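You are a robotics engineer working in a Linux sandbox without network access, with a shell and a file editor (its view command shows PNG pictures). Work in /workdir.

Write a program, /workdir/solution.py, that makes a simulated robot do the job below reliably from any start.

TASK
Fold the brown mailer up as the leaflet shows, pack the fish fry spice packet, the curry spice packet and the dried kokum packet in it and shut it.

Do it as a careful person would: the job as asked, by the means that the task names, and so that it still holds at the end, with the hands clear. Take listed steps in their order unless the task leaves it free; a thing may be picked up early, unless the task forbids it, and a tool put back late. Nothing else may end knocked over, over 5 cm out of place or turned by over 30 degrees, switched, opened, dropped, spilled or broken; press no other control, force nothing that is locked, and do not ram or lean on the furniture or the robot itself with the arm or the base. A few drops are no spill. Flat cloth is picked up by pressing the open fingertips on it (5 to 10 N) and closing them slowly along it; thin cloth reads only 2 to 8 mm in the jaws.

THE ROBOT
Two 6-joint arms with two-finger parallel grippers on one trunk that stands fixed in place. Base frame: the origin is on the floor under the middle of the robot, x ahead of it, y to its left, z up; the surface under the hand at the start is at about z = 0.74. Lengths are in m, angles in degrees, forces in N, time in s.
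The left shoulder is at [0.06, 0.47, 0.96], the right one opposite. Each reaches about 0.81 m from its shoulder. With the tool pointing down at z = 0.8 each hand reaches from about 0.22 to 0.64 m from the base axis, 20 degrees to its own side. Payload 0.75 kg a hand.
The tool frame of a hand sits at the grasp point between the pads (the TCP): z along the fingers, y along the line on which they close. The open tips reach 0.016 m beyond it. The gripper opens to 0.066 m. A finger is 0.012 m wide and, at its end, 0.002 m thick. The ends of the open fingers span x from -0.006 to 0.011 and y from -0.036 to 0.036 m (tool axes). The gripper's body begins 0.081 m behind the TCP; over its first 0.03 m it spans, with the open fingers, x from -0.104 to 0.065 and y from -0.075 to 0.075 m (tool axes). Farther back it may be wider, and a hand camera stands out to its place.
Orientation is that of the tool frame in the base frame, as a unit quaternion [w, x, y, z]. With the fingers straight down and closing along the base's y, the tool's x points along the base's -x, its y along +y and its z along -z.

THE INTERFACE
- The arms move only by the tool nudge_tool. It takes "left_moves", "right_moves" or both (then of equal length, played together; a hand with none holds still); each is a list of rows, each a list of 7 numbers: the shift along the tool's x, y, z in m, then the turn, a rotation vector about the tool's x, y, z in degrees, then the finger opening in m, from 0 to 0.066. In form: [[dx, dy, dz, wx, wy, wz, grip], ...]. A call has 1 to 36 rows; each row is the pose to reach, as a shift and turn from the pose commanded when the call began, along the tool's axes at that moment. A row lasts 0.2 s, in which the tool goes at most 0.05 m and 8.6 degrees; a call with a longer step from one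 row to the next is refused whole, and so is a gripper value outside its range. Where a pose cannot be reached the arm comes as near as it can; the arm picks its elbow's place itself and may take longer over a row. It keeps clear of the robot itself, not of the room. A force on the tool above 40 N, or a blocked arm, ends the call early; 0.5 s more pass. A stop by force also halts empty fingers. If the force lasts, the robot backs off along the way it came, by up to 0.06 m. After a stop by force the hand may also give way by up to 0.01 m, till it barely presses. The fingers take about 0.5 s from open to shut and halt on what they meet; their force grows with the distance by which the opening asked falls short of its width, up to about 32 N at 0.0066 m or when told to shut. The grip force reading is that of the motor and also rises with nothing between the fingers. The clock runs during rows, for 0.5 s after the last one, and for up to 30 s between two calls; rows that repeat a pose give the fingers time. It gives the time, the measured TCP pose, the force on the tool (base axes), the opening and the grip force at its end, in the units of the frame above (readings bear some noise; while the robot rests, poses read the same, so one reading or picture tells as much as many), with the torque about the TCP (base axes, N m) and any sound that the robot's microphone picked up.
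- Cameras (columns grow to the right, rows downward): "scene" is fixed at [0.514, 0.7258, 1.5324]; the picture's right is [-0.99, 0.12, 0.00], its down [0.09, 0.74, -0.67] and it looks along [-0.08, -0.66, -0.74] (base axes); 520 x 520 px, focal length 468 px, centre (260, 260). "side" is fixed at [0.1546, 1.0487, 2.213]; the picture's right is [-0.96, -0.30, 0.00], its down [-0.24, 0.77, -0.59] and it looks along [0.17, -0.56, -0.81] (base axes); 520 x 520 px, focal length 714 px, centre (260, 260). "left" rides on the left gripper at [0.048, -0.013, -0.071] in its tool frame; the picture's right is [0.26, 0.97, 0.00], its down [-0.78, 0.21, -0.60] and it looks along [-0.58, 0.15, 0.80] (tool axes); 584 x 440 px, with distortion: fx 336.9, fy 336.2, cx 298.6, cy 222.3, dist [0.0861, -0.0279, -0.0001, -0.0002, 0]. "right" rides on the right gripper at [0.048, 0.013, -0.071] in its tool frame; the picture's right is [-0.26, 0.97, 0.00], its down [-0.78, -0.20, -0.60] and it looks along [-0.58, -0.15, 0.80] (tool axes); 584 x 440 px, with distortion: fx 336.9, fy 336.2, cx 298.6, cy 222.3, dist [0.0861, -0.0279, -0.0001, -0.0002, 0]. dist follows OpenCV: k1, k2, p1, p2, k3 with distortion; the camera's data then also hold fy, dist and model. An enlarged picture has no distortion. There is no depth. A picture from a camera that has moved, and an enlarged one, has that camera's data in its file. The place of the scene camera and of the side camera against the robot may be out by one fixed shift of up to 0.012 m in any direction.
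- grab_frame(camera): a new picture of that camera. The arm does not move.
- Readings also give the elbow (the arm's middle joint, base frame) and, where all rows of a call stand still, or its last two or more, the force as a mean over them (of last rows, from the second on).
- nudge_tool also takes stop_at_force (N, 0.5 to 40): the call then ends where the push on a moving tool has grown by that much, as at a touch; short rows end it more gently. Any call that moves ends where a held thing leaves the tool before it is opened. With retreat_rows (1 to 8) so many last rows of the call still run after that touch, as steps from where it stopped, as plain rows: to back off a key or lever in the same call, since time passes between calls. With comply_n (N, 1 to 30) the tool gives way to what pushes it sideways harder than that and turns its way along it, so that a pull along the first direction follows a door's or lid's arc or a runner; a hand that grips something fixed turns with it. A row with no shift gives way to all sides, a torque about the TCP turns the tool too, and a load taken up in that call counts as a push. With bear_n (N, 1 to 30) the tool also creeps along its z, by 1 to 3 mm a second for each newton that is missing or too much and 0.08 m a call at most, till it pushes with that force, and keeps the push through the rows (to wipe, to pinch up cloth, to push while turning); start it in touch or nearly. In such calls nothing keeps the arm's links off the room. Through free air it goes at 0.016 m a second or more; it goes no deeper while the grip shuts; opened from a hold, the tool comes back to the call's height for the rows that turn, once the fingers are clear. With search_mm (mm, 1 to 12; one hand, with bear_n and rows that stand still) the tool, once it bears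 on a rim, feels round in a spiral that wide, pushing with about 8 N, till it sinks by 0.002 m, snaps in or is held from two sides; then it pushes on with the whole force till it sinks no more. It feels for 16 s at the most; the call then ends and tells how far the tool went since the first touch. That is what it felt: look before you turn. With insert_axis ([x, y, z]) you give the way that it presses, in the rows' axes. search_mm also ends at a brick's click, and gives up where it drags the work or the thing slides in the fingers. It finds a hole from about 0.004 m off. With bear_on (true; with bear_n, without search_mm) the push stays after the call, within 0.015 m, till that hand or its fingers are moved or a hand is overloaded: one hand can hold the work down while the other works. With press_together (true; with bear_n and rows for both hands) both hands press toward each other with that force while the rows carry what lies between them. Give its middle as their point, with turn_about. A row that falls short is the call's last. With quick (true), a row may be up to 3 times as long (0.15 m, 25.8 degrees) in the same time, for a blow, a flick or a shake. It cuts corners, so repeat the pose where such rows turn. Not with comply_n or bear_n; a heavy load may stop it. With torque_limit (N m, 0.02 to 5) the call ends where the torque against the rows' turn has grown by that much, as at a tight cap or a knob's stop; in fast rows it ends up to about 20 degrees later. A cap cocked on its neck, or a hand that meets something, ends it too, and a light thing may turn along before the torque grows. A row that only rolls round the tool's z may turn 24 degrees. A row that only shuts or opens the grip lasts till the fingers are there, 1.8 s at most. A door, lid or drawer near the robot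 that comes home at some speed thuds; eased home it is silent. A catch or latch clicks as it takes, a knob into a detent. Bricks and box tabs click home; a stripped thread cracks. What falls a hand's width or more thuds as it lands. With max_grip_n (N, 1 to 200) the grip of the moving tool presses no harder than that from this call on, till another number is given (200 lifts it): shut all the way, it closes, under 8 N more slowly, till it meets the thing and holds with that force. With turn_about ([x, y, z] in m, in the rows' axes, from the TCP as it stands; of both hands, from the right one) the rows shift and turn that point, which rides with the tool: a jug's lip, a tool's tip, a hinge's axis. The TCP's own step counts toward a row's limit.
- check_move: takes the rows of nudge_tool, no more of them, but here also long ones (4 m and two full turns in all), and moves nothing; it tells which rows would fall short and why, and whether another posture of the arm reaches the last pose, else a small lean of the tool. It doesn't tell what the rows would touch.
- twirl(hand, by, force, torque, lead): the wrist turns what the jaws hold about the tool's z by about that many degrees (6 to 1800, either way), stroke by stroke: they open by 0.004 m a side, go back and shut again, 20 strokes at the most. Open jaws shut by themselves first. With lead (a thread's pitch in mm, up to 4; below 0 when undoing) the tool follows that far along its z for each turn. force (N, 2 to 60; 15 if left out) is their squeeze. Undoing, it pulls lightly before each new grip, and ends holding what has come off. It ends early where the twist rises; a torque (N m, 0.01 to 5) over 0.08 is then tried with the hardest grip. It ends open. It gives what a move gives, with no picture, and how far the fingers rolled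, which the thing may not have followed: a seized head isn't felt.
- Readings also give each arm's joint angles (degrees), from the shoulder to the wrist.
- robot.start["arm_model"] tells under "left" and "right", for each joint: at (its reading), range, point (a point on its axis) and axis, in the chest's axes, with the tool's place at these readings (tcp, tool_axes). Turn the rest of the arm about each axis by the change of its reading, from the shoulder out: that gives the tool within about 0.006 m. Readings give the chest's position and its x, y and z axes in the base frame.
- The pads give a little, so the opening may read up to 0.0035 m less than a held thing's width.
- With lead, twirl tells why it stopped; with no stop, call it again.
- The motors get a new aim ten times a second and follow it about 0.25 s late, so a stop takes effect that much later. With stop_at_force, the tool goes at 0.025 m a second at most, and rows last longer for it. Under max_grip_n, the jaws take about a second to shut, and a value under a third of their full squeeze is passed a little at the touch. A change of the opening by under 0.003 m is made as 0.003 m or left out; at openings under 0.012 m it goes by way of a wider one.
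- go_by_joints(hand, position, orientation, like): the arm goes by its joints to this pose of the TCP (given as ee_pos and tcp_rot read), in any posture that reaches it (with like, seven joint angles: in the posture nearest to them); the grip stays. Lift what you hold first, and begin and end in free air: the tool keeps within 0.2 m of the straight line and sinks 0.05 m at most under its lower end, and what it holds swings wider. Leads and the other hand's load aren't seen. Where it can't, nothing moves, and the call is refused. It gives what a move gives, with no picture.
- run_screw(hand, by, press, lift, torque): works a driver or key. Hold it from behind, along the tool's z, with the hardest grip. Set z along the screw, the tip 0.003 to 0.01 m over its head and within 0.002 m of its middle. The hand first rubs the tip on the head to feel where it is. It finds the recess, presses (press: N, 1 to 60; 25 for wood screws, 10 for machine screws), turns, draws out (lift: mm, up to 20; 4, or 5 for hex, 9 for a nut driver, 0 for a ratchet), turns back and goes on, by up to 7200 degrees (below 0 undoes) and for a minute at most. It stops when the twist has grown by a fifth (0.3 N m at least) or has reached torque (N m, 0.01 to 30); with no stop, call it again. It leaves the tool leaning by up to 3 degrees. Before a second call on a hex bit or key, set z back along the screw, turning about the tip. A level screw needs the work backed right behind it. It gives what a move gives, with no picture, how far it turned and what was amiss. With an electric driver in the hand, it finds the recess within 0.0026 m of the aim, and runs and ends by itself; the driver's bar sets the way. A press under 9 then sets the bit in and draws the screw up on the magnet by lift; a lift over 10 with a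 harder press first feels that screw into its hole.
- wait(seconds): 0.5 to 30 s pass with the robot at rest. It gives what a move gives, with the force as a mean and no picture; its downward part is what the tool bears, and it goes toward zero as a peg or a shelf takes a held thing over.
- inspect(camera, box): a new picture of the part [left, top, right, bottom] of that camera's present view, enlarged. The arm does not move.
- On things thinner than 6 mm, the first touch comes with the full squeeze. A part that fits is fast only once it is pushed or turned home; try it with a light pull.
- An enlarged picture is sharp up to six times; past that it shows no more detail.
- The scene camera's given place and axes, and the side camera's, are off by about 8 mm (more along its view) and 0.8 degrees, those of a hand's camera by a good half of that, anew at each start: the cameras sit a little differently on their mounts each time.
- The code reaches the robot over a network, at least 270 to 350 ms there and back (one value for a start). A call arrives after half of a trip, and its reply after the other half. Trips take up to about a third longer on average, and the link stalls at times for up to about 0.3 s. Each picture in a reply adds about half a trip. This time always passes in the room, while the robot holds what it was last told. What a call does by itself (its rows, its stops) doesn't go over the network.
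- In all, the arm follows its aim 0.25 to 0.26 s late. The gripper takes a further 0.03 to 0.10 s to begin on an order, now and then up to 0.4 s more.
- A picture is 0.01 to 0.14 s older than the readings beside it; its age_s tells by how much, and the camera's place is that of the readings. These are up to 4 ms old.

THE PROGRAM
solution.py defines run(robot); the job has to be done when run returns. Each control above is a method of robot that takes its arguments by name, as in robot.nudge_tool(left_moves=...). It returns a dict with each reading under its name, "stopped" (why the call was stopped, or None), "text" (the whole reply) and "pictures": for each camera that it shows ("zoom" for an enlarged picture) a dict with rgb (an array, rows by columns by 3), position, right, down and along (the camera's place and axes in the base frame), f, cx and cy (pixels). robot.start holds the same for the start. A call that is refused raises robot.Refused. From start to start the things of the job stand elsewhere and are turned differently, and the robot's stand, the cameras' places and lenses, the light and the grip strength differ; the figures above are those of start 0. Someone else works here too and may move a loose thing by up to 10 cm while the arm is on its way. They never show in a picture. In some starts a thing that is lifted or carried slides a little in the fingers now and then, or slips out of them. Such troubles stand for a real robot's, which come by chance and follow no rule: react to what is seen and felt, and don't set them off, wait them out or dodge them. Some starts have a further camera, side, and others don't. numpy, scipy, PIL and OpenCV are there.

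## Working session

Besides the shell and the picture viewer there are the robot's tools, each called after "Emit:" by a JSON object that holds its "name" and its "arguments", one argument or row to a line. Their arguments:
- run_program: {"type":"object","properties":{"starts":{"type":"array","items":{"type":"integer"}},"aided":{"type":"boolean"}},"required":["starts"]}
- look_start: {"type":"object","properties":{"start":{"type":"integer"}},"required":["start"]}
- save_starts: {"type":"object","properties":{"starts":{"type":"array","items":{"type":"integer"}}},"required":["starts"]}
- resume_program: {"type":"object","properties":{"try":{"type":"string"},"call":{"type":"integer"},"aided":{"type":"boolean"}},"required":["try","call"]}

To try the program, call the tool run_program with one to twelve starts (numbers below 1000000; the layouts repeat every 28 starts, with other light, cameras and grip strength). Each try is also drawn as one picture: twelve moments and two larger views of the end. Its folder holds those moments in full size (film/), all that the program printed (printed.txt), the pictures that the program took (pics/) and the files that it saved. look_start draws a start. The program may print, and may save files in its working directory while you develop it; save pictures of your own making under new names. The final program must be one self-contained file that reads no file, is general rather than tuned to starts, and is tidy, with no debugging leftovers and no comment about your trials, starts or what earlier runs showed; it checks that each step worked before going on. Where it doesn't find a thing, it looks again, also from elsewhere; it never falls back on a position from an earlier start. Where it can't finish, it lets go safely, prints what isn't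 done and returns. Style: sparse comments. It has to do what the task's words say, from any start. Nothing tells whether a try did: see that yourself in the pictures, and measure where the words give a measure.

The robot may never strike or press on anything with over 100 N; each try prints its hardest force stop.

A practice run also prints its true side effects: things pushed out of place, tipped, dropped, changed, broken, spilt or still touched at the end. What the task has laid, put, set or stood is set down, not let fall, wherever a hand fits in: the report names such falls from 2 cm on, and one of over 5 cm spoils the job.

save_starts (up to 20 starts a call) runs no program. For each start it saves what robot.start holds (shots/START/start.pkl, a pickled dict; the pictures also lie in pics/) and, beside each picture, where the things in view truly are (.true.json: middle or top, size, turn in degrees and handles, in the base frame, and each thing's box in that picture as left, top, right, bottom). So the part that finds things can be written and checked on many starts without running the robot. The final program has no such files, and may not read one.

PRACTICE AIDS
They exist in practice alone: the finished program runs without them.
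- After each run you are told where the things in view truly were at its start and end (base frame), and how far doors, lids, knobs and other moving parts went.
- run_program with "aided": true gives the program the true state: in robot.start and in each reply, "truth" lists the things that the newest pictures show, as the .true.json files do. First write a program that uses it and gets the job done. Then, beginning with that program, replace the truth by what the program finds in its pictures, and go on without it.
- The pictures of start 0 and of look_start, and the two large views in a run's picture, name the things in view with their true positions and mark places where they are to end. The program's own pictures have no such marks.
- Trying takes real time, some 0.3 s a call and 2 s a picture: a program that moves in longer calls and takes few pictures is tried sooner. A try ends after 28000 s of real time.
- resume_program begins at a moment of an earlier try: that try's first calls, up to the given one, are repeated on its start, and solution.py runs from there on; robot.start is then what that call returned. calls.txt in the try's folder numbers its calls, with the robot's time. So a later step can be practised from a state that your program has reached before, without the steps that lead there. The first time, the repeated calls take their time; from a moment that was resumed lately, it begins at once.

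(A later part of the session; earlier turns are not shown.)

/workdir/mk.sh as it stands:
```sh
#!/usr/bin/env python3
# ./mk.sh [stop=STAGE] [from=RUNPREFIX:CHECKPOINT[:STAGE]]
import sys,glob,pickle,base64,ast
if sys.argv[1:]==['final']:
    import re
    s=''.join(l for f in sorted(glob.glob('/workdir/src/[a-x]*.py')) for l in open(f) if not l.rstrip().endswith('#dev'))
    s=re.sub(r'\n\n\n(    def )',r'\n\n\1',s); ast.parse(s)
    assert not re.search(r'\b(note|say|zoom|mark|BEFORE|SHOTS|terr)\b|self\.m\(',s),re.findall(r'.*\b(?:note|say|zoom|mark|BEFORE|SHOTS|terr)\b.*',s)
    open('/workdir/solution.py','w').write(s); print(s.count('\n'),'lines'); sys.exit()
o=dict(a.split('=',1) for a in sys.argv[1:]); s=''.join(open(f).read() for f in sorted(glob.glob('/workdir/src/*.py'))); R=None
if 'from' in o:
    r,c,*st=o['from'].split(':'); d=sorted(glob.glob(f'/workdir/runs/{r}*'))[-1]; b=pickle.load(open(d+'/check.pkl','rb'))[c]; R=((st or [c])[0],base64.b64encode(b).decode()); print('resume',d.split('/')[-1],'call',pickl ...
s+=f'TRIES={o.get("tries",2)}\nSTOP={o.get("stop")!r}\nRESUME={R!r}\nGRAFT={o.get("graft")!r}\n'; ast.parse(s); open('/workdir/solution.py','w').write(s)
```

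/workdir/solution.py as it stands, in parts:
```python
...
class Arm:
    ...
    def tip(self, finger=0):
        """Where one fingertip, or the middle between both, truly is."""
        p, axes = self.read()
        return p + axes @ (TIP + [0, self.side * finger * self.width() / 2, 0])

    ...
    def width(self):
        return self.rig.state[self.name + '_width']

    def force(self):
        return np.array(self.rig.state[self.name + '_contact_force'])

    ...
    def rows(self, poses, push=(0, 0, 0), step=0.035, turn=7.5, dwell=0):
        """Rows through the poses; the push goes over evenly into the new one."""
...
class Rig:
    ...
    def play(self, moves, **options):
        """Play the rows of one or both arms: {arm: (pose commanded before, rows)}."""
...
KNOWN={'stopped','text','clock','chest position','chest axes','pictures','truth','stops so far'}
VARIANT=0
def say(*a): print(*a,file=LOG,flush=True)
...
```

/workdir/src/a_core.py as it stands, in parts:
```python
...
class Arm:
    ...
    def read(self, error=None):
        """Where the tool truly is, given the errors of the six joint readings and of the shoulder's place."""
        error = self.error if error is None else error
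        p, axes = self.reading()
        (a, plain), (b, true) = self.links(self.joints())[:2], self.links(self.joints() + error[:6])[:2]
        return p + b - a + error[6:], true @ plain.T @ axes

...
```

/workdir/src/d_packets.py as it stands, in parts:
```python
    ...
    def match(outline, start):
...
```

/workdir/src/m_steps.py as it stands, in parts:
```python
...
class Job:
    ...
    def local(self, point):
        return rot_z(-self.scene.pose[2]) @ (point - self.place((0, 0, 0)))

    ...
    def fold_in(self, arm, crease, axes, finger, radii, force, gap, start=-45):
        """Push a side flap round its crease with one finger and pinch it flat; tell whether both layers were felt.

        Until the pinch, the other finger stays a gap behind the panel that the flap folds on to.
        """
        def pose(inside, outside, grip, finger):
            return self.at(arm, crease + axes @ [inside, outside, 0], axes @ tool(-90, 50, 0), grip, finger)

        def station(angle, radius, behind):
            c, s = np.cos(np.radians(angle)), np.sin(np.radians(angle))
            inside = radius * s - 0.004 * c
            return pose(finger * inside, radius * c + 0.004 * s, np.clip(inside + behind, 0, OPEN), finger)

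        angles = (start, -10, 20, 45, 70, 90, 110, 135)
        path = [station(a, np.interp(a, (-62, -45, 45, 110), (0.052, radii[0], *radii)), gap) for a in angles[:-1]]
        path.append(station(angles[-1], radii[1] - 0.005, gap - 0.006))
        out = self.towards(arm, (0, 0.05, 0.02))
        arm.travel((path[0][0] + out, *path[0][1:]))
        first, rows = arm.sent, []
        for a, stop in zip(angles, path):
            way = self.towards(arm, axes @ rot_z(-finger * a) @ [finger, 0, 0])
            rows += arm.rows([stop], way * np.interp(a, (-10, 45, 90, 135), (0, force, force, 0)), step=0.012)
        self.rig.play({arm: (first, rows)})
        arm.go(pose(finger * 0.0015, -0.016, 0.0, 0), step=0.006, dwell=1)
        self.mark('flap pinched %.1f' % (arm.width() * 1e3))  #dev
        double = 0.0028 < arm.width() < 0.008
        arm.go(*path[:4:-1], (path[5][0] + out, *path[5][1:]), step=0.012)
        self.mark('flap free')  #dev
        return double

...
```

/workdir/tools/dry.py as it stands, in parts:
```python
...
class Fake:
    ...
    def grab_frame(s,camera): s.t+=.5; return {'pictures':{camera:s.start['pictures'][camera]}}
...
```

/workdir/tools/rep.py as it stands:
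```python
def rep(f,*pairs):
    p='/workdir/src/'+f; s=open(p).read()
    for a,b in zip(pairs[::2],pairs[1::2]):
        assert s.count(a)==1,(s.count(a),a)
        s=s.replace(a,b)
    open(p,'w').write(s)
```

```bash
cd /workdir; ./sm 102 | cut -c1-250; python3 - <<'E'
import glob,re,collections
D=collections.defaultdict(list)
for d in sorted(glob.glob('runs/0[5-9]*')+glob.glob('runs/10*')):
    try: N=open(d+'/notes.txt').read().split('\n')
    except: continue
    for a,b in zip(N,N[1:]):
        m=re.search(r'pried.*lfe=(\d+)',a); k=re.search(r'lfe=-?\d+\((\d+)\)',b)
        if m and k and int(m[1])>20 and 'ltop' not in a and 'lin' not in a: D[int(m[1])].append(int(k[1]))
for k in sorted(D): print(k,sorted(D[k]))
E
sed -n '/>> front_wall/,/>> right_ears/p' runs/102_start182/notes.txt | cut -c1-210
```

```text
102_start173 ('end', 709) left_wing:30
102_start174 ('end', 712) left_wing:29
102_start175 ('end', 724) left_wing:29 right_wing:70
102_start176 ('end', 751) back_wall:158 front_wall:95 pack:104 left_wing:28
102_start177 ('end', 725) back_wall:150 left_wing:30
102_start178 ('end', 730) left_wing:32
102_start179 ('end', 690) left_wing:30
102_start180 ('end', 701) back_wall:150 left_wing:29
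102_start181 ('end', 721) pack:119 left_wing:30
102_start182 ('end', 934) left_latch:92 trouble1:14 hold_front1:14 left_side1:27 left_latch1:29 pack:118 left_wing:29 right_wing:38 trouble2:9 right_wing2:72 shut2:37
     TROUBLE the left side wall does not latch [('left_latch', 1338), ('latch', 1310)]
     TROUBLE the left hand cannot reach [0.26 0.29 0.9 ] [('right_wing', 1690), ('fold_wing', 1673), ('stand_by', 1666), ('travel', 243), ('travel', 316), ('route', 232), ('re
102_start183 ('end', 704) left_wing:31
102_start184 ('end', 714) back_wall:149 left_wing:30
60 [27]
61 [28, 28, 28, 28, 28, 28]
62 [28, 28, 28, 28, 28, 28, 28, 28, 28, 29, 29, 29, 29, 29, 29, 29, 29, 29, 29, 29, 29]
63 [29, 29, 29, 29, 29, 29, 29, 29, 29, 29, 29, 29, 29, 29, 29, 29, 29, 29, 29, 29, 29, 29, 29, 29, 29, 29, 29, 29, 29, 30, 30]
64 [29, 29, 29, 29, 29, 29, 29, 29, 29, 29, 29, 29, 29, 30, 30, 30, 30, 30, 30, 30, 30, 30, 30, 30, 30, 30, 30, 30, 30, 30, 30, 30, 30, 30, 30, 30, 30, 30, 30, 30, 30, 30, 30, 30, 30, 30]
65 [30, 30, 30, 30, 30, 30, 30, 30, 30, 30, 30, 30, 30, 30, 30, 30, 30, 30, 30, 30, 30, 30, 30]
66 [30, 31, 31, 31, 31, 31, 31, 31, 31]
67 [31, 31, 31, 32, 32, 32, 32, 32]
68 [32, 32, 32, 32, 32, 32, 32, 32, 32]
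69 [32, 32, 33, 33, 33, 33, 33, 33]
70 [33]
71 [34, 34]
72 [34]
74 [36, 36, 39]
75 [38, 40, 41]
76 [37, 37]
77 [37]
76 143s >> front_wall
81 look l 159 7 -1 0.0 back=79(78) lid=-32(-29) lbe=-22? lwing=10? rbe=-18(-19)
hold off [-1. -3.  5.]
86 pried -7.3/1.5 1.3/1.8 30.9/43.1 | 379 234 -1 -1/0 back=78 lfe=69 rbe=-19
89 look l 124/129/130 6 0 -0.4 back=80(78) lid=-33(-29)? lfe=33(32) lbe=-22? lwing=10? rbe=-18(-19)
92 pinched 2.0 | 379 234 -1 -1/0 back=78 lfe=49 rbe=-19
93 farthest w 6.6 | 384 234 2 -4/2 back=78 front=41 lfe=44 rbe=-19 rout=2
98 look l 83/116 4 -0 0.1 front=20(18) back=78(78) lid=-30(-29) lfe=31(31) lbe=-21 lwing=10? rbe=-19(-19)
102 look l 129 4 0 0.2 front=20(18) back=78(77) lid=-30(-29) lfe=31(31) lbe=-22 lwing=9? rbe=-18(-19)
hold off [-0. -1.  4.]
107 front held | 393 229 0 -7/0 back=78 front=129 lbe=-19 lid=-29 rbe=-17
111 look l -54/-53/-61/7/m42/m53/m126/m125 5 2 -0.5 front=74(75) back=79(78) lid=-28(-29) tuck=-8 lfe=15(13) lbe=-22 rbe=-17(-17) rwing=4(-0)
114 221s >> hold_front
116 look l 200 4 -0 -0.4 front=74 back=79 lid=-30 lfe=16(13) lbe=-19 rbe=-19(-17)
119 front pinched 2.3 | 392 231 0 -7/1 back=76 front=89 lfe=13 rbe=-17
121 look l 178/m163 6 -0 0.5 front=90(89) back=76(76) lid=-31 lfe=15(13) lbe=-18 rbe=-15(-17)
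121 230s >> left_ears
124 flap pinched 3.5 | 394 228 0 -8/0 back=76 front=89 lbe=-19 lfe=172 rbe=-17
125 flap free | 394 228 0 -8/0 back=76 front=89 lbe=-19 lfe=93 rbe=-17
127 look l 158 5 -1 -0.0 front=91(89) back=77(76) lid=-32 lfe=95(93) lbe=-18 rbe=-16(-17)
jump left False [6. 5. 3.]
131 flap pinched 3.5 | 393 227 -1 -8/0 back=89 front=90 lbe=172 lfe=93 lwing=-12 rbe=-17
132 flap free | 393 227 -1 -8/0 back=82 front=90 lbe=94 lfe=93 lwing=-3 rbe=-17
134 look l 159 5 0 0.3 front=92(90) back=83(82) lid=-32 tuck=-3? lfe=95(93) lbe=93(94) lwing=1(-3)? rbe=-15(-17)
134 257s >> left_side
136 look l 68/56/56/54/168/178/180 7 -2 0.1 front=88(90) back=83(82) lid=-32(-31) tuck=-5 lfe=92(93) lbe=93 lout=-3 ltop=5? lin=3(1)? lwing=-5 rbe=-15(-17)
141 pried -7.6/0.4 1.1/0.8 27.8/47.8 | 393 227 -1 -8/0 back=82 front=90 lbe=94 lfe=93 lin=32 lout=2 ltop=17 rbe=-17
144 look l 96/97/97 7 -4 0.1 front=89(90) back=84(82) lid=-35(-31) tuck=-5? lfe=93(93) lbe=92 ltop=8? lin=9(11)? lwing=-10 rbe=-16(-17)
147 rolled | 393 226 -1 -8/0 back=82 front=90 lbe=89 lfe=92 lin=74 lout=89 ltop=85 lwing=-3 rbe=-17
147 286s >> left_latch
149 pinched up [-18.6 106.6  14. ] low [-18.5  98.4  14. ] F [ 3. -1.  0.] click 0 | 393 227 0 -8/0 back=82 front=90 lbe=90 lfe=90 lin=111 lout=90 ltop=69 rbe=-17
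151 pushed up [-21.7 118.   19.3] low [-21.9  98.1  19.3] F [ 1. -7. -3.] click 0 | 392 228 0 -7/0 back=82 front=90 lbe=90 lfe=90 lin=110 lout=90 ltop=70 lwing=-3 rbe=-17
152 dragged up [-21.1 117.8  11.8] low [-21.2  98.3  11.9] F [-1. -7.  5.] click 0 | 392 228 -1 -7/0 back=82 front=90 lbe=90 lfe=90 lin=109 lout=90 ltop=71 rbe=-17
154 hover up [ 31.9 103.8  89.3] low [-9.  91.5 67.5] F [ 0. -6.  2.] click 0 | 393 228 -1 -7/0 back=82 front=90 lbe=89 lfe=89 lid=-31 lin=98 lout=89 ltop=68 lwing=-3
155 landed up [ 30.  104.   79.6] low [-11.2  91.9  58.1] F [-2. -6.  3.] click 0 | 392 228 -1 -7/0 back=82 front=90 lbe=90 lfe=90 lid=-31 lin=109 lout=90 ltop=69 lwing=-3
156 closed up [31.6 99.9 78.3] low [-10.2  91.7  56.2] F [-1. -7.  3.] click 0 | 392 228 -1 -7/0 back=82 front=90 lbe=90 lfe=90 lid=-31 lin=109 lout=90 ltop=70 lwing=-3
157 pressed up [ 32.  100.4  77.9] low [-11.1  91.8  54.9] F [-6. -8. 30.] click 0 | 393 228 -1 -7/0 back=82 front=90 lbe=90 lfe=90 lid=-31 lin=108 lout=90 ltop=70 lwing=-3
158 closed up [31.  99.3 78.4] low [-11.3  94.1  56.3] F [  1. -10.  -1.] click 0 | 389 231 0 -5/0 back=82 front=90 lbe=90 lfe=90 lid=-31 lin=109 lout=90 ltop=70 lwing=-3
159 pressed up [31.3 99.2 74.3] low [-12.6  94.7  51.8] F [-3. -9. 22.] click 0 | 388 232 -1 -4/0 back=82 front=89 lbe=90 lfe=90 lid=-31 lin=108 lout=90 ltop=70 lwing=-3
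163 pinched up [-16.3 110.5  14. ] low [-16.1 101.9  13.9] F [ 3.  3. -0.] click 0 | 388 232 0 -4/0 back=81 front=90 lbe=90 lfe=90 lin=112 lout=90 ltop=68 lwing=-3 rbe=-17
165 pushed up [-21.6 122.3  19.6] low [-21.7 101.2  19.6] F [ 1. -8. -5.] click 0 | 386 233 0 -3/0 back=81 front=90 lbe=90 lfe=90 lin=110 lout=90 ltop=70 lwing=-3 rbe=-17
166 dragged up [-21.6 122.5  11.7] low [-21.5 101.4  11.7] F [-1. -7.  4.] click 0 | 386 233 -1 -3/0 back=81 front=89 lbe=90 lfe=90 lin=110 lout=90 ltop=70 lwing=-3 rbe=-17
168 hover up [ 33.6 108.3  89.4] low [-8.7 95.4 67.1] F [ 0. -6.  2.] click 0 | 386 233 -1 -4/0 back=81 front=89 lbe=89 lfe=89 lid=-31 lin=100 lout=89 ltop=68 lwing=-3
169 landed up [ 31.4 108.7  79.5] low [-11.3  96.   57.1] F [ 0. -6.  2.] click 0 | 386 233 0 -4/0 back=81 front=89 lbe=90 lfe=90 lid=-31 lin=109 lout=90 ltop=69 lwing=-3
170 closed up [ 31.  104.5  77.6] low [-10.2  96.3  56.1] F [ 1. -8.  2.] click 0 | 386 233 -1 -3/0 back=81 front=89 lbe=90 lfe=90 lid=-31 lin=109 lout=90 ltop=69 lwing=-3
171 pressed up [ 28.9 106.8  70.3] low [-13.4  98.2  48.6] F [-2. -9. 22.] click 0 | 383 235 -1 -2/0 back=80 front=89 lbe=90 lfe=90 lid=-31 lin=109 lout=90 ltop=69 lwing=-3
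172 closed up [ 31.1 104.2  77.8] low [-10.1  99.2  56.3] F [ 2. -9. -2.] click 0 | 383 235 0 -2/0 back=80 front=89 lbe=90 lfe=90 lid=-31 lin=111 lout=90 ltop=69 lwing=-3
173 pressed up [ 21.2 108.3  58.3] low [-20.6 102.2  38.3] F [  0. -10.   1.] click 0 | 377 239 0 1/0 back=80 front=89 lbe=90 lfe=90 lid=-31 lin=111 lout=90 ltop=69 lwing=-3
177 pinched up [-16.9 113.7  13.5] low [-16.6 104.7  13.5] F [ 4.  2. -0.] click 0 | 382 235 0 -2/0 back=80 front=90 lbe=90 lfe=90 lin=112 lout=90 ltop=68 lwing=-3 rbe=-17
179 pushed up [-21.2 123.8  20.2] low [-21.4 103.5  20.2] F [ 3. -6. -6.] click 0 | 382 235 0 -2/0 back=80 front=90 lbe=90 lfe=90 lin=111 lout=90 ltop=69 lwing=-3 rbe=-17
180 dragged up [-21.1 123.8  11.3] low [-21.2 103.1  11.3] F [-0. -5.  4.] click 0 | 382 235 -1 -2/0 back=80 front=90 lbe=90 lfe=90 lin=110 lout=90 ltop=70 lwing=-3 rbe=-17
182 hover up [ 32.  106.5  88.7] low [-10.6  93.5  66.2] F [-3. -6.  3.] click 0 | 382 235 -1 -2/0 back=80 front=90 lbe=89 lfe=89 lid=-31 lin=99 lout=88 ltop=45 lwing=-3
183 landed up [ 30.4 111.5  78.4] low [-12.1  98.8  56.3] F [-2. -5.  2.] click 0 | 382 235 -1 -2/0 back=80 front=90 lbe=90 lfe=90 lid=-31 lin=113 lout=90 ltop=67 lwing=-3
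184 closed up [ 30.2 107.2  76.8] low [-10.8  99.   55.6] F [ 0. -7.  1.] click 0 | 382 235 -1 -2/0 back=80 front=90 lbe=90 lfe=90 lid=-31 lin=113 lout=90 ltop=67 lwing=-3
185 pressed up [ 28.6 107.7  70.8] low [-13.7  98.9  48.9] F [-3. -8. 24.] click 0 | 382 235 -1 -2/0 back=80 front=89 lbe=90 lfe=90 lid=-31 lin=113 lout=90 ltop=67 lwing=-3
186 closed up [ 30.4 104.5  77.2] low [-10.8  99.4  55.6] F [ 2. -9. -1.] click 0 | 381 236 0 -2/0 back=80 front=89 lbe=90 lfe=90 lid=-31 lin=113 lout=90 ltop=67 lwing=-3
187 pressed up [ 20.9 108.6  58.2] low [-20.9 102.3  38. ] F [  0. -11.   1.] click 0 | 376 239 0 1/0 back=80 front=89 lbe=90 lfe=90 lid=-31 lin=113 lout=90 ltop=67 lwing=-3
TROUBLE the left side wall does not latch [('left_latch', 1338), ('latch', 1310)]
190 378s >> trouble1
198 look l 5/17/23/9/-10/9/25/m75/m100/m102/m89/m74/m80/m80 6 -1 0.7 front=83(75) back=78(78) lid=-31(-31) tuck=-3(0) lfe=92(89)? lbe=91(86) lout=50(51) ltop=25(45)? lin=83(67)? lwing=-9(-3)? rbe=-17
198 392s >> back_wall1
198 392s >> front_wall1
199 392s >> hold_front1
201 look l 170 5 0 0.6 front=74(75) back=77(78) lid=-31(-31) lfe=94(89)? lbe=92(86)? lout=51(51) ltop=26(45)? lin=85(67)? lwing=-9(-3)? rbe=-18
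jump right False [ 2. -1. -7.]
205 front pinched 2.3 | 381 236 0 0/1 back=75 front=89 lbe=86 lfe=89 lin=67 lout=51 ltop=45 rbe=-17
207 look l 169/m140 6 0 0.3 front=89(89) back=76(75) lid=-33 lfe=95(89)? lbe=91(86)? lout=51(50) ltop=27(45)? lin=84(67)? lwing=-9? rbe=-15(-17)
207 406s >> left_ears1
207 406s >> left_side1
209 look l 60/57/108/108/115/148/143 7 -1 0.1 front=87(89) back=76(75) lid=-32(-31) lfe=96(89)? lbe=88? lout=50 ltop=53(45)? lin=59? lwing=-3 rbe=-15(-17)
212 pinched 2.0 | 380 233 0 0/0 back=76 front=89 lbe=86 lid=-31 lin=67 ltop=45 lwing=-3 rbe=-17
213 farthest w 2.0 | 379 233 0 1/1 back=93 front=90 lbe=88 lid=-29 lin=67 lout=50 ltop=45 lwing=-4 rbe=-17
218 look l 135 7 1 -0.8 front=86(89) back=84(82) lid=-32(-30) lfe=98(89)? lbe=88? lout=51 ltop=66(45)? lin=47? rbe=-17(-17) rwing=-3(-0)
220 rolled | 379 233 -1 1/0 back=82 front=89 lbe=89 lfe=90 lin=99 lout=89 ltop=66 lwing=-2 rbe=-17
220 433s >> left_latch1
222 pinched up [-21.8 102.7  14.1] low [-21.8  94.5  14.1] F [ 1. -3.  0.] click 0 | 378 234 0 1/0 back=82 front=89 lbe=90 lfe=90 lin=110 lout=90 ltop=70 rbe=-17
224 pushed up [-22.  116.   19.8] low [-22.2  94.2  19.8] F [ 3. -7. -5.] click 0 | 377 234 0 2/0 back=82 front=89 lbe=90 lfe=90 lin=111 lout=90 ltop=69 lwing=-2 rbe=-17
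225 dragged up [-20.2 115.6  12.3] low [-20.1  94.1  12.4] F [ 1. -6.  3.] click 0 | 377 234 -1 1/0 back=82 front=89 lbe=90 lfe=90 lin=110 lout=90 ltop=70 rbe=-17
227 hover up [34.3 99.4 90.8] low [-8.9 86.3 67.8] F [-2. -5.  2.] click 0 | 377 234 -1 1/0 back=82 front=89 lbe=89 lfe=89 lid=-30 lin=97 lout=88 ltop=58 lwing=-2
228 landed up [ 32.6 101.1  80.8] low [-10.5  88.5  58.2] F [ 0. -6.  2.] click 0 | 377 234 -1 1/0 back=82 front=89 lbe=90 lfe=90 lid=-30 lin=114 lout=90 ltop=66 lwing=-2
229 closed up [32.4 97.  79. ] low [-9.4 88.5 56.9] F [ 1. -7.  3.] click 0 | 377 234 -1 1/0 back=82 front=89 lbe=90 lfe=90 lid=-30 lin=112 lout=90 ltop=68 lwing=-2
230 pressed up [32.6 97.  76.4] low [-10.   88.7  53.6] F [-2. -9. 30.] click 1 | 377 234 -1 1/0 back=82 front=89 lbe=89 lfe=89 lid=-30 lin=94 lout=90 ltop=87 lwing=-2
235 462s >> right_ears
```

```bash
cd /workdir; for r in 091 093 094 095 101 102; do echo $r $(./sm $r | grep -o '\(left\|right\)_wing[0-9]*:[0-9]*' | awk -F: '$2>36' | tr '\n' ' '); done; sed -n '/>> left_wing/,/>> shut/p' runs/102_start182/notes.txt | cut -c1-200;  sed -n '/>> right_wing/,/>> shut/p' runs/102_start175/notes.txt | cut -c1-200
```

```text
091 left_wing:42 right_wing:78 right_wing:69
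093 left_wing:41 left_wing:71
094 left_wing:67 left_wing:70
095
101 right_wing:73 right_wing:39
102 right_wing:70 right_wing:38 right_wing2:72
392 749s >> left_wing
400 look l 80/m-15 2 5 -0.0 front=90(90) back=89(90) lid=3(2) tuck=72(75) lfe=90(90) lbe=90 lout=91 ltop=91(93) lin=91(86) lwing=4(-3) rfe=89(90) rbe=90 rout=89 rtop=90(95) rin=90(85)
hold off [-3.  1.  1.]
403 flap pinched 3.5 | 321 112 0 2/0 back=90 front=90 lbe=90 lfe=90 lid=6 lin=87 lout=90 ltop=92 lwing=172 rfe=90 tuck=75
404 flap free | 321 112 -1 2/0 back=90 front=90 lfe=90 lid=3 lin=87 ltop=92 lwing=94 rfe=90 rin=85 rtop=95 tuck=74
406 778s >> right_wing
413 look r 87/m66 3 -1 0.2 front=90(90) back=89(90) lid=3(3) tuck=75(74) lfe=90(90) lbe=90 lout=91(90) ltop=91(92) lin=91(87) lwing=96(94) rfe=89(90) rbe=90 rout=89 rtop=90(94) rin=90 rwing=3
hold off [-4.  9.  6.]
416 flap pinched 0.0 | 320 113 0 3/1 front=90 lfe=90 lid=14 lin=88 ltop=92 lwing=94 rbe=90 rin=85 rtop=94 rwing=22 tuck=74
417 flap free | 309 112 -1 -3/0 back=91 front=91 lfe=90 lid=4 lin=88 lout=90 ltop=92 lwing=94 rtop=94 rwing=23 tuck=72
425 look l 47/52/94/m105/m96/m105 8 -2 0.3 front=90(91) back=89(90) tuck=65(72) lfe=90(90) lbe=90(90) lout=91(90) ltop=91(92) lin=91(88) lwing=98(93) rfe=89 rbe=89 rout=89 rtop=90 rin=90 rwing=2(23)?
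TROUBLE the left hand cannot reach [0.26 0.29 0.9 ] [('right_wing', 1690), ('fold_wing', 1673), ('stand_by', 1666), ('travel', 243), ('travel', 316), ('route', 232), ('reach', 166)]
426 816s >> trouble2
432 look l 112/116/109/m94/m92/m97 7 -2 0.3 front=90(91) back=89(90) lid=3(-0) tuck=65(72) lfe=90(90) lbe=90(90) lout=91(90) ltop=91(92) lin=91(88) lwing=98(93) rfe=89 rbe=89 rout=89 rtop=90 rin=90 rw
432 825s >> fold_tuck2
432 825s >> left_wing2
432 825s >> right_wing2
439 look r 85 6 -1 1.1 front=90(91) back=89(90) tuck=70 lfe=90(90) lbe=90 lout=91(90) ltop=91(92) lin=91(88) lwing=97(93) rfe=89(90) rbe=89 rout=89 rtop=90(94) rin=90(86) rwing=23
hold off [-2.  4. -1.]
442 flap pinched 0.0 | 297 134 -1 -2/0 back=91 front=90 lfe=90 lid=4 ltop=91 rbe=90 rfe=90 rin=86 rout=90 rtop=94 rwing=25
443 flap free | 296 133 -1 -3/0 back=91 front=90 lfe=90 lid=4 lin=88 ltop=91 rfe=90 rin=86 rout=90 rtop=94 rwing=25
451 look l 60/73/85/m110/m111/m110 7 -1 -0.5 front=90(90) back=89(90) lid=-2(-4) tuck=64(65) lfe=90(90) lbe=90(90) lout=91(90) ltop=91(91) lin=91(88) lwing=94(91) rfe=89 rbe=90 rout=89 rtop=90 rin=90 
458 look r 85/m61 5 -3 -1.2 front=90(91) back=89(90) lid=0(-4) tuck=63 lfe=90(90) lbe=90 lout=91(90) ltop=91(91) lin=91(88) lwing=95(91) rfe=89(90) rbe=90 rout=89 rtop=90(93) rin=90(86) rwing=27
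hold off [ 0.  5. -0.]
461 flap pinched 4.7 | 296 131 1 -4/1 back=91 front=91 lfe=90 lid=2 lin=89 ltop=91 rbe=90 rin=87 rtop=93 rwing=172 tuck=65
462 flap free | 296 131 -1 -4/0 back=91 front=90 lfe=90 lin=89 lout=90 ltop=90 lwing=91 rfe=90 rtop=93 rwing=93
466 897s >> shut2
313 615s >> right_wing
319 look r 98/m66 6 3 1.3 front=90(90) back=89(91) lid=3(2) tuck=73(75) lfe=89(90) lbe=89 lout=90(90) ltop=92(93) lin=90(86) lwing=92(94) rfe=89(90) rbe=90 rout=89 rtop=90(95) rin=91
hold off [-4.  4.  3.]
322 flap pinched 0.0 | 319 109 0 1/0 back=91 front=90 lfe=90 lid=14 lin=87 ltop=93 lwing=94 rbe=90 rtop=94 rwing=15 tuck=74
323 flap free | 312 104 -1 -4/0 back=91 front=90 lfe=90 lid=7 lin=87 lout=90 ltop=93 lwing=94 rtop=94 rwing=15 tuck=72
331 look l 69/99/85/m111/m110/m96 7 -1 1.2 front=90(90) back=89 lid=3(1) tuck=66(73) lfe=90(90) lbe=89(90) lout=90(90) ltop=92(92) lin=90(87) lwing=95(94) rfe=89 rbe=90 rout=89 rtop=91(94) rin=91 rwin
338 look r 104 6 1 1.2 front=90(90) back=89(90) lid=5(1) tuck=69 lfe=90(90) lbe=89 lout=90(90) ltop=92(92) lin=90(87) lwing=95(94) rfe=89(90) rbe=90 rout=89 rtop=91(94) rin=91(85) rwing=9
hold off [-3.  1. -0.]
341 flap pinched 4.5 | 312 104 0 -5/1 back=91 front=90 lfe=90 lid=8 ltop=92 rbe=90 rin=86 rout=90 rtop=94 rwing=172 tuck=73
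342 flap free | 312 104 -1 -5/0 back=91 front=90 lfe=90 lid=3 lin=88 lout=90 ltop=92 lwing=94 rfe=90 rtop=94 rwing=93
346 685s >> shut
```

```bash
cd /workdir; cat tools/wings.py; cat src/b_model.py | head -90
```

```text
import sys,glob,re
for pre in sys.argv[1:]:
  for d in sorted(glob.glob('/workdir/runs/'+pre+'*')):
    t=open(d+'/log.txt').read()
    if '>> right_wing' not in t: continue
    o=[]
    for a,b,h in(('left_wing','right_wing','r'),('right_wing','shut','l')):
        pre_,s=t.split('>> '+a)[0],t.split('>> '+a)[1].split('>> '+b)[0]
        k=s.split('flap pinched')[0].splitlines()
        hold=[l for l in (pre_.splitlines()+k) if re.match(r'\d+ \d+s '+h,l)][-1]
        yaws=[m[1] for l in s.splitlines() if re.match(r'\d+ \d+s',l) for m in [re.search(r'\| \S+ \S+ \S+ (\S+)/',l)] if m]
        o.append('%s F%s e%s yaw %s→%s n%d'%(a,re.search(r'F \[(.*?)\]',hold)[1],re.search(r'\] \[(.*?)\] F',hold)[1],yaws[0] if yaws else '',yaws[-1] if yaws else '',s.count('flap pinched')))
    print(d[-11:],*o,sep=' | ')


# ---------------------------------------------------------------- the mailer's shape

def die_cut():
    """Panels of the flat blank: parent, a point on the crease, its axis, outline.

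    The frame's origin is the middle of the base; x runs from front to back, y to the left.
    """
    def rect(x0, x1, y0, y1):
        return [(x0, y0), (x1, y0), (x1, y1), (x0, y1)]

    panels = {
        'base': (None, None, None, rect(-0.0515, 0.0515, -0.103, 0.103)),
        'front': ('base', (-0.0515, 0), (0, 1), rect(-0.125, -0.0515, -0.1, 0.1)),
        'back': ('base', (0.0515, 0), (0, -1), rect(0.0515, 0.125, -0.1, 0.1)),
        'lid': ('back', (0.125, 0), (0, -1), rect(0.125, 0.224, -0.0924, 0.0924)),
        'tuck': ('lid', (0.224, 0), (0, -1), [(0.224, -0.088), (0.272, -0.088), (0.286, -0.082), (0.292, -0.068),
                                              (0.292, 0.068), (0.286, 0.082), (0.272, 0.088), (0.224, 0.088)]),
    }
    ear = [(0.0545, 0.1), (0.1225, 0.1), (0.1225, 0.12), (0.105, 0.148), (0.0545, 0.148)]
    for n, s in (('l', 1), ('r', -1)):
        for name, parent, outline in (
                ('fe', 'front', [(-x, y) for x, y in ear]),
                ('be', 'back', ear),
                ('out', 'base', rect(-0.053, 0.053, 0.1032, 0.1763)),
                ('top', n + 'out', rect(-0.049, 0.049, 0.1763, 0.1833)),
                ('in', n + 'top', [(-0.049, 0.1833), (0.049, 0.1833), (0.0465, 0.2555), (-0.0465, 0.2555)]),
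                ('wing', 'lid', [(0.127, 0.0924), (0.217, 0.0924), (0.194, 0.156), (0.17, 0.155), (0.143, 0.126)])):
            panels[n + name] = (parent, (0, s * outline[0][1]), (s, 0), [(x, s * y) for x, y in outline])
    return panels


PANELS = die_cut()
HALF = 0.0015
SLOT = 0.0972


def frames(angles):
    """Turn and shift of each panel, for crease angles in degrees."""
    result = {'base': (np.eye(3), UP * HALF)}
    for name, (parent, point, axis, _) in PANELS.items():
        if parent:
            axes, shift = result[parent]
            turn, point = rot(np.radians(angles.get(name, 0)) * np.array([*axis, 0])), np.array([*point, 0])
            result[name] = (axes @ turn, shift + axes @ (point - turn @ point))
    return result


def on(angles, name, x, y, z=0.0):
    """Where a point of the flat blank gets to."""
    axes, shift = frames(angles)[name]
    return axes @ [x, y, z] + shift
```

```bash
cd /workdir; python3 - <<'E'
import glob,re
ok={'l':[], 'r':[]}
for d in sorted(glob.glob('runs/08[7-9]*')+glob.glob('runs/09[0-5]*')+glob.glob('runs/10[12]*')):
    try: L=open(d+'/log.txt').read().split('\n')
    except: continue
    st=''
    for i,l in enumerate(L):
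        if '>> ' in l: st=l.split('>> ')[1]
        m=re.search(r'(\d+) flap pinched (\S+)',l)
        if m and 'wing' in st:
            n=int(m[1]); pre=[x for x in L[i-8:i] if re.match(r'%d \d+s [lr] '%(n-1),x)][-1]
            e=[int(x) for x in re.findall(r'\[(.*?)\]',pre)[1].split()]; F=re.search(r'F \[(.*?)\]',pre)[1]
            g=lambda k:(re.search(k+r'=(-?\d+)',pre) or [0,'?'])[1]
            lk=[x for x in L[:i] if ' look ' in x][-1].split('look')[1].split()[2:5]
            row=(d[5:],st,m[2],e,F,'lid',g('lid'),'wing',g(st[0]+'wing'),lk,pre.split('|')[1].split()[:4])
            if float(m[2])<2.8: print(*row)
            else: ok[st[0]].append((e,g(st[0]+'wing'),lk,d[5:]))
import numpy as np
for k,v in ok.items():
    print(k,len(v)); 
    for e,w,lk,d in sorted(v,key=lambda t:-abs(t[0][0])-abs(t[0][1]))[:8]: print('  ',e,w,lk,d)
    print(' wing angle', np.percentile([int(t[1]) for t in v if t[1]!='?'],[0,5,25,50,75,95,100]))
    print(' look err', np.percentile([[float(x) for x in t[2]] for t in v],[5,50,95],axis=0).T.round(1).tolist())
E
```

```text
087_start38 right_wing 0.0 [2, 0, 2] -2 -4  1 lid 3 wing 13 ['-0', '5', '0.7'] ['304', '123', '-1', '-10/0']
087_start43 right_wing 0.0 [3, -4, -1] -2 -4  1 lid -3 wing 102 ['1', '4', '1.7'] ['332', '122', '-1', '5/0']
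087_start48 right_wing 0.0 [-1, 0, 0] -3 -3  1 lid 2 wing 2 ['1', '4', '0.3'] ['298', '113', '-1', '-13/0']
087_start53 right_wing 0.0 [-1, 0, 0] -2 -3  1 lid 3 wing 2 ['2', '5', '1.0'] ['302', '110', '-1', '-11/0']
091_start121 right_wing 0.0 [11, -9, 1] -2 -7  1 lid ? wing 97 ['-9', '-3', '-0.2'] ['333', '112', '-1', '5/0']
091_start122 right_wing 0.0 [6, -6, -1] -1 -5  2 lid ? wing 104 ['-3', '-3', '0.3'] ['330', '116', '-1', '6/0']
093_start135 left_wing 0.0 [3, 2, 0] -2  2  1 lid 6 wing 14 ['1', '1', '1.3'] ['341', '68', '0', '18/0']
094_start117 left_wing 2.6 [-1, 1, 0] -2  2  0 lid 4 wing 4 ['-5', '10', '2.5'] ['326', '106', '0', '1/0']
094_start123 left_wing 0.0 [1, 4, 2] -1  2  1 lid 14 wing 22 ['0', '5', '-0.8'] ['308', '95', '0', '3/0']
101_start169 right_wing 0.0 [19, -14, 2]  0 -8  2 lid 17 wing 28 ['5', '-2', '0.1'] ['323', '113', '-1', '4/0']
102_start175 right_wing 0.0 [14, -10, 2] -1 -6  2 lid 21 wing 19 ['6', '3', '1.3'] ['319', '109', '0', '1/0']
102_start182 right_wing 0.0 [15, -10, 4]  0 -6  2 lid 21 wing 22 ['3', '-1', '0.2'] ['320', '113', '0', '3/1']
102_start182 right_wing2 0.0 [5, -3, 2] -1 -7  1 lid 13 wing 27 ['6', '-1', '1.1'] ['297', '134', '-1', '-2/0']
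l 97
   [4, 3, 4] 128 ['3', '-0', '0.6'] 090_start114
   [2, 4, 0] 123 ['2', '5', '1.6'] 088_start53
   [2, 4, 0] 120 ['7', '-2', '0.8'] 088_start64
   [2, 4, -1] 116 ['-6', '3', '1.3'] 090_start118
   [1, 5, 0] 119 ['3', '3', '2.0'] 091_start114
   [1, 4, 0] 119 ['-3', '5', '1.5'] 087_start43
   [1, 4, 0] 121 ['2', '3', '0.9'] 087_start48
   [2, 3, 0] 121 ['1', '5', '2.0'] 087_start53
 wing angle [115. 117. 120. 122. 124. 127. 130.]
 look err [[-6.0, 1.0, 8.0], [-3.0, 2.0, 7.0], [-0.4, 0.8, 1.8]]
r 98
   [6, -5, -1] 116 ['-2', '-3', '-0.3'] 090_start100
   [5, -4, 0] 119 ['-3', '0', '0.3'] 087_start13
   [5, -4, 0] 112 ['-6', '-8', '-1.2'] 088_start62
   [4, -5, 0] 119 ['1', '-2', '0.4'] 090_start115
   [5, -4, 0] 115 ['-8', '-8', '-0.0'] 090_start118
   [5, -4, 1] 117 ['3', '-3', '0.9'] 093_start135
   [4, -3, 0] 122 ['3', '-3', '-0.3'] 088_start60
   [3, -4, 0] 119 ['-6', '-3', '-0.2'] 088_start65
 wing angle [111.   114.85 119.   123.   127.   129.15 131.  ]
 look err [[-6.0, 1.0, 10.0], [-7.0, -1.0, 4.0], [-1.2, 0.1, 1.4]]
```

```bash
cd /workdir; cp -r src old/src_102; python3 - <<'E'
exec(open('/workdir/tools/rep.py').read())
rep('m_steps.py',
"""            rows += arm.rows([stop], way * np.interp(a, (-10, 45, 90, 135), (0, force, force, 0)), step=0.012)
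""",
"""            rows += arm.rows([stop], way * np.interp(a, (-10, 45, 90, 135), (0, force, force, 0)), step=0.012)
            if VARIANT: self.rig.play({arm: (first, rows)}); first, rows = arm.sent, [arm.sent]; self.mark('st %d tip %s w %.0f F %s' % (a, (axes.T @ (self.local(arm.tip(finger)) * [1, arm.side, 1] - crease) * 1e3).round(), arm.width() * 1e3, arm.force().round())); VARIANT > 1 and a in (20, 70, 110) and self.rig.robot.grab_frame(camera=arm.name)  #dev
""")
E
./mk.sh from=102_start175:right_wing stop=shut tries=0; sed -i 's/^VARIANT=0/VARIANT=2/' solution.py
```

```text
resume 102_start175 call 313
```

Emit:
{"name": "resume_program", "arguments": {
  "try": "102_start175",
  "call": 313,
  "aided": true
}}

```text
start 175: the program ran to its end; ended at 655 s after 25 calls; force stops 0; side effects: none; picture: runs/103_start175/film.png
truly, at the start (base frame, m): brown mailer middle [0.33, 0.129, 0.741], turned -64.0 degrees; fish fry spice packet middle [0.418, -0.326, 0.752], turned -93.0 degrees; brown mailer inside top [0.334, 0.131, 0.743], turned -64.0 degrees; curry spice packet middle [0.512, -0.336, 0.752], turned -100.0 degrees; dried kokum packet middle [0.607, -0.346, 0.752], turned -94.0 degrees; brown mailer right outer wall middle [0.392, 0.003, 0.741], turned to -0.0 degrees (shut 90.0, open 0.0); brown mailer right front ear middle [0.306, -0.019, 0.741], turned to -0.0 degrees (shut 90.0, open 0.0); brown mailer right wall top middle [0.409, -0.033, 0.741], turned to 0.0 degrees (shut 90.0, open 0.0); brown mailer right back ear middle [0.462, 0.057, 0.741], turned to 0.0 degrees (shut 90.0, open 0.0); brown mailer front wall middle [0.251, 0.091, 0.741], turned to -0.0 degrees (shut 90.0, open 0.0); brown mailer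 right inner wall middle [0.426, -0.068, 0.741], turned to 0.0 degrees (shut 90.0, open 0.0); brown mailer back wall middle [0.41, 0.168, 0.741], turned to -0.0 degrees (shut 90.0, open 0.0); brown mailer right lid wing middle [0.538, 0.098, 0.741], turned to 0.0 degrees (shut 90.0, open 0.0); brown mailer lid middle [0.487, 0.205, 0.741], turned to -0.0 degrees (shut 90.0, open 0.0); brown mailer left front ear middle [0.199, 0.201, 0.741], turned to -0.0 degrees (shut 90.0, open 0.0); brown mailer left outer wall middle [0.269, 0.255, 0.741], turned to -0.0 degrees (shut 90.0, open 0.0)
truly, at the end (base frame, m): brown mailer middle [0.319, 0.108, 0.741], turned -89.0 degrees; fish fry spice packet middle [0.317, 0.115, 0.751], turned -89.0 degrees; brown mailer inside top [0.323, 0.108, 0.743], turned -89.0 degrees; curry spice packet middle [0.318, 0.11, 0.767], turned -89.0 degrees; dried kokum packet middle [0.316, 0.111, 0.783], turned -89.0 degrees; brown mailer left lid wing middle [0.338, 0.198, 0.861], turned to 94.0 degrees (shut 90.0, open 0.0); brown mailer left wall top middle [0.318, 0.208, 0.814], turned to 92.5 degrees (shut 90.0, open 0.0); brown mailer left front ear middle [0.289, 0.208, 0.777], turned to 89.5 degrees (shut 90.0, open 0.0); brown mailer left outer wall middle [0.318, 0.211, 0.778], turned to 89.6 degrees (shut 90.0, open 0.0); brown mailer left inner wall middle [0.318, 0.204, 0.779], turned to 86.9 degrees (shut 90.0, open 0.0); brown mailer left back ear middle [0.346, 0.208, 0.776], turned to 89.5 degrees (shut 90.0, open 0.0); brown mailer tuck flap middle [0.33, 0.108, 0.92], turned to 74.4 degrees (shut 90.0, open 0.0); brown mailer front wall middle [0.267, 0.107, 0.778], turned to 89.3 degrees (shut 90.0, open 0.0); brown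 mailer lid middle [0.366, 0.109, 0.864], turned to 3.7 degrees (shut 90.0, open 0.0); brown mailer back wall middle [0.37, 0.109, 0.778], turned to 90.5 degrees (shut 90.0, open 0.0); brown mailer right lid wing middle [0.341, 0.018, 0.861], turned to 93.0 degrees (shut 90.0, open 0.0)
truly, parts that move: brown mailer right outer wall turns from 90 (shut) to 0 (open) degrees: -0 at the start, -0.3 to 90.3 on the way, 89.6 at the end; brown mailer right front ear turns from 90 (shut) to 0 (open) degrees: -0 at the start, -22.6 to 172 on the way, 89.5 at the end; brown mailer right wall top turns from 90 (shut) to 0 (open) degrees: 0 at the start, -0.2 to 99.1 on the way, 94.1 at the end; brown mailer right back ear turns from 90 (shut) to 0 (open) degrees: 0 at the start, -44.5 to 172 on the way, 89.5 at the end; brown mailer front wall turns from 90 (shut) to 0 (open) degrees: -0 at the start, -0 to 133.7 on the way, 89.3 at the end; brown mailer right inner wall turns from 90 (shut) to 0 (open) degrees: 0 at the start, 0 to 111.2 on the way, 85.3 at the end; brown mailer back wall turns from 90 (shut) to 0 (open) degrees: -0 at the start, -0 to 151.2 on the way, 90.5 at the end; brown mailer right lid wing turns from 90 (shut) to 0 (open) degrees: 0 at the start, -0.7 to 172 on the way, 93 at the end
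```

```bash
cd /workdir; cut -c1-200 runs/103_start175/notes.txt; cd runs/103_start175/pics; ls *.png | tr '\n' ' '; python3 - <<'E'
from PIL import Image; import glob
f=sorted(glob.glob('*_right.png'))[-3:]
m=Image.new('RGB',(584*3,440))
for i,x in enumerate(f): m.paste(Image.open(x),(584*i,0))
m.save('/workdir/pics/m.png')
E
```

```text
313 615s >> right_wing
319 look r 96/m58 5 1 1.1 front=90(90) back=89(91) lid=4(2) tuck=72(75) lfe=89(90) lbe=90 lout=90(90) ltop=92(93) lin=90(86) lwing=94(94)? rfe=89(90) rbe=90 rout=89 rtop=90(95) rin=91
hold off [-3.  6.  3.]
321 st -45 tip [33. 29.  0.] w 0 F [-2. -2.  1.] | 320 107 -1 1/0 back=91 front=90 lfe=90 lin=86 lout=90 ltop=93 lwing=94 rtop=95 tuck=75
322 st -10 tip [12. 44.  1.] w 14 F [ 3.  2. -1.] | 320 107 0 1/0 back=91 front=90 lfe=90 lid=3 lin=86 lout=90 ltop=93 lwing=94 rtop=95 rwing=4 tuck=75
323 st 20 tip [-10.  45.   0.] w 36 F [ 4.  2. -1.] | 320 107 0 1/0 back=91 front=90 lfe=90 lid=12 lin=86 ltop=93 lwing=94 rbe=90 rtop=95 rwing=13 tuck=75
325 st 45 tip [-28.  38.  -1.] w 54 F [ 4. -1. -1.] | 319 107 0 1/1 back=91 front=90 lfe=90 lid=16 lin=86 ltop=93 lwing=94 rbe=90 rtop=94 rwing=30 tuck=75
326 st 70 tip [-35.  20.  -0.] w 62 F [-1. -4.  0.] | 319 107 0 1/1 back=91 front=91 lfe=90 lid=16 ltop=93 lwing=94 rbe=90 rout=90 rtop=94 rwing=58 tuck=75
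328 st 90 tip [-36.   8.  -0.] w 62 F [-2. -5.  0.] | 319 107 0 1/1 back=91 front=90 lfe=90 lid=9 ltop=93 rbe=90 rin=85 rout=90 rtop=94 rwing=85 tuck=75
329 st 110 tip [-34.  -7.  -0.] w 59 F [-2. -5.  1.] | 319 107 -1 1/0 back=91 front=90 lfe=90 lin=86 ltop=93 rbe=90 rin=85 rout=90 rtop=94 rwing=108
331 st 135 tip [-25. -18.  -0.] w 44 F [-2. -4.  1.] | 319 107 -1 1/0 back=90 front=90 lfe=90 lid=-3 ltop=93 rbe=90 rin=85 rout=90 rtop=94 rwing=126 tuck=75
333 flap pinched 4.5 | 319 107 0 1/1 back=90 front=90 lfe=90 lid=6 lin=87 ltop=92 rbe=90 rin=85 rtop=94 rwing=172 tuck=74
334 flap free | 319 107 0 1/0 back=90 front=89 lfe=90 lid=4 lin=87 lout=90 ltop=92 lwing=94 rtop=94 rwing=93 tuck=74
338 655s >> shut
367_right.png 372_right.png 375_right.png 378_right.png 387_zoom.png 
```

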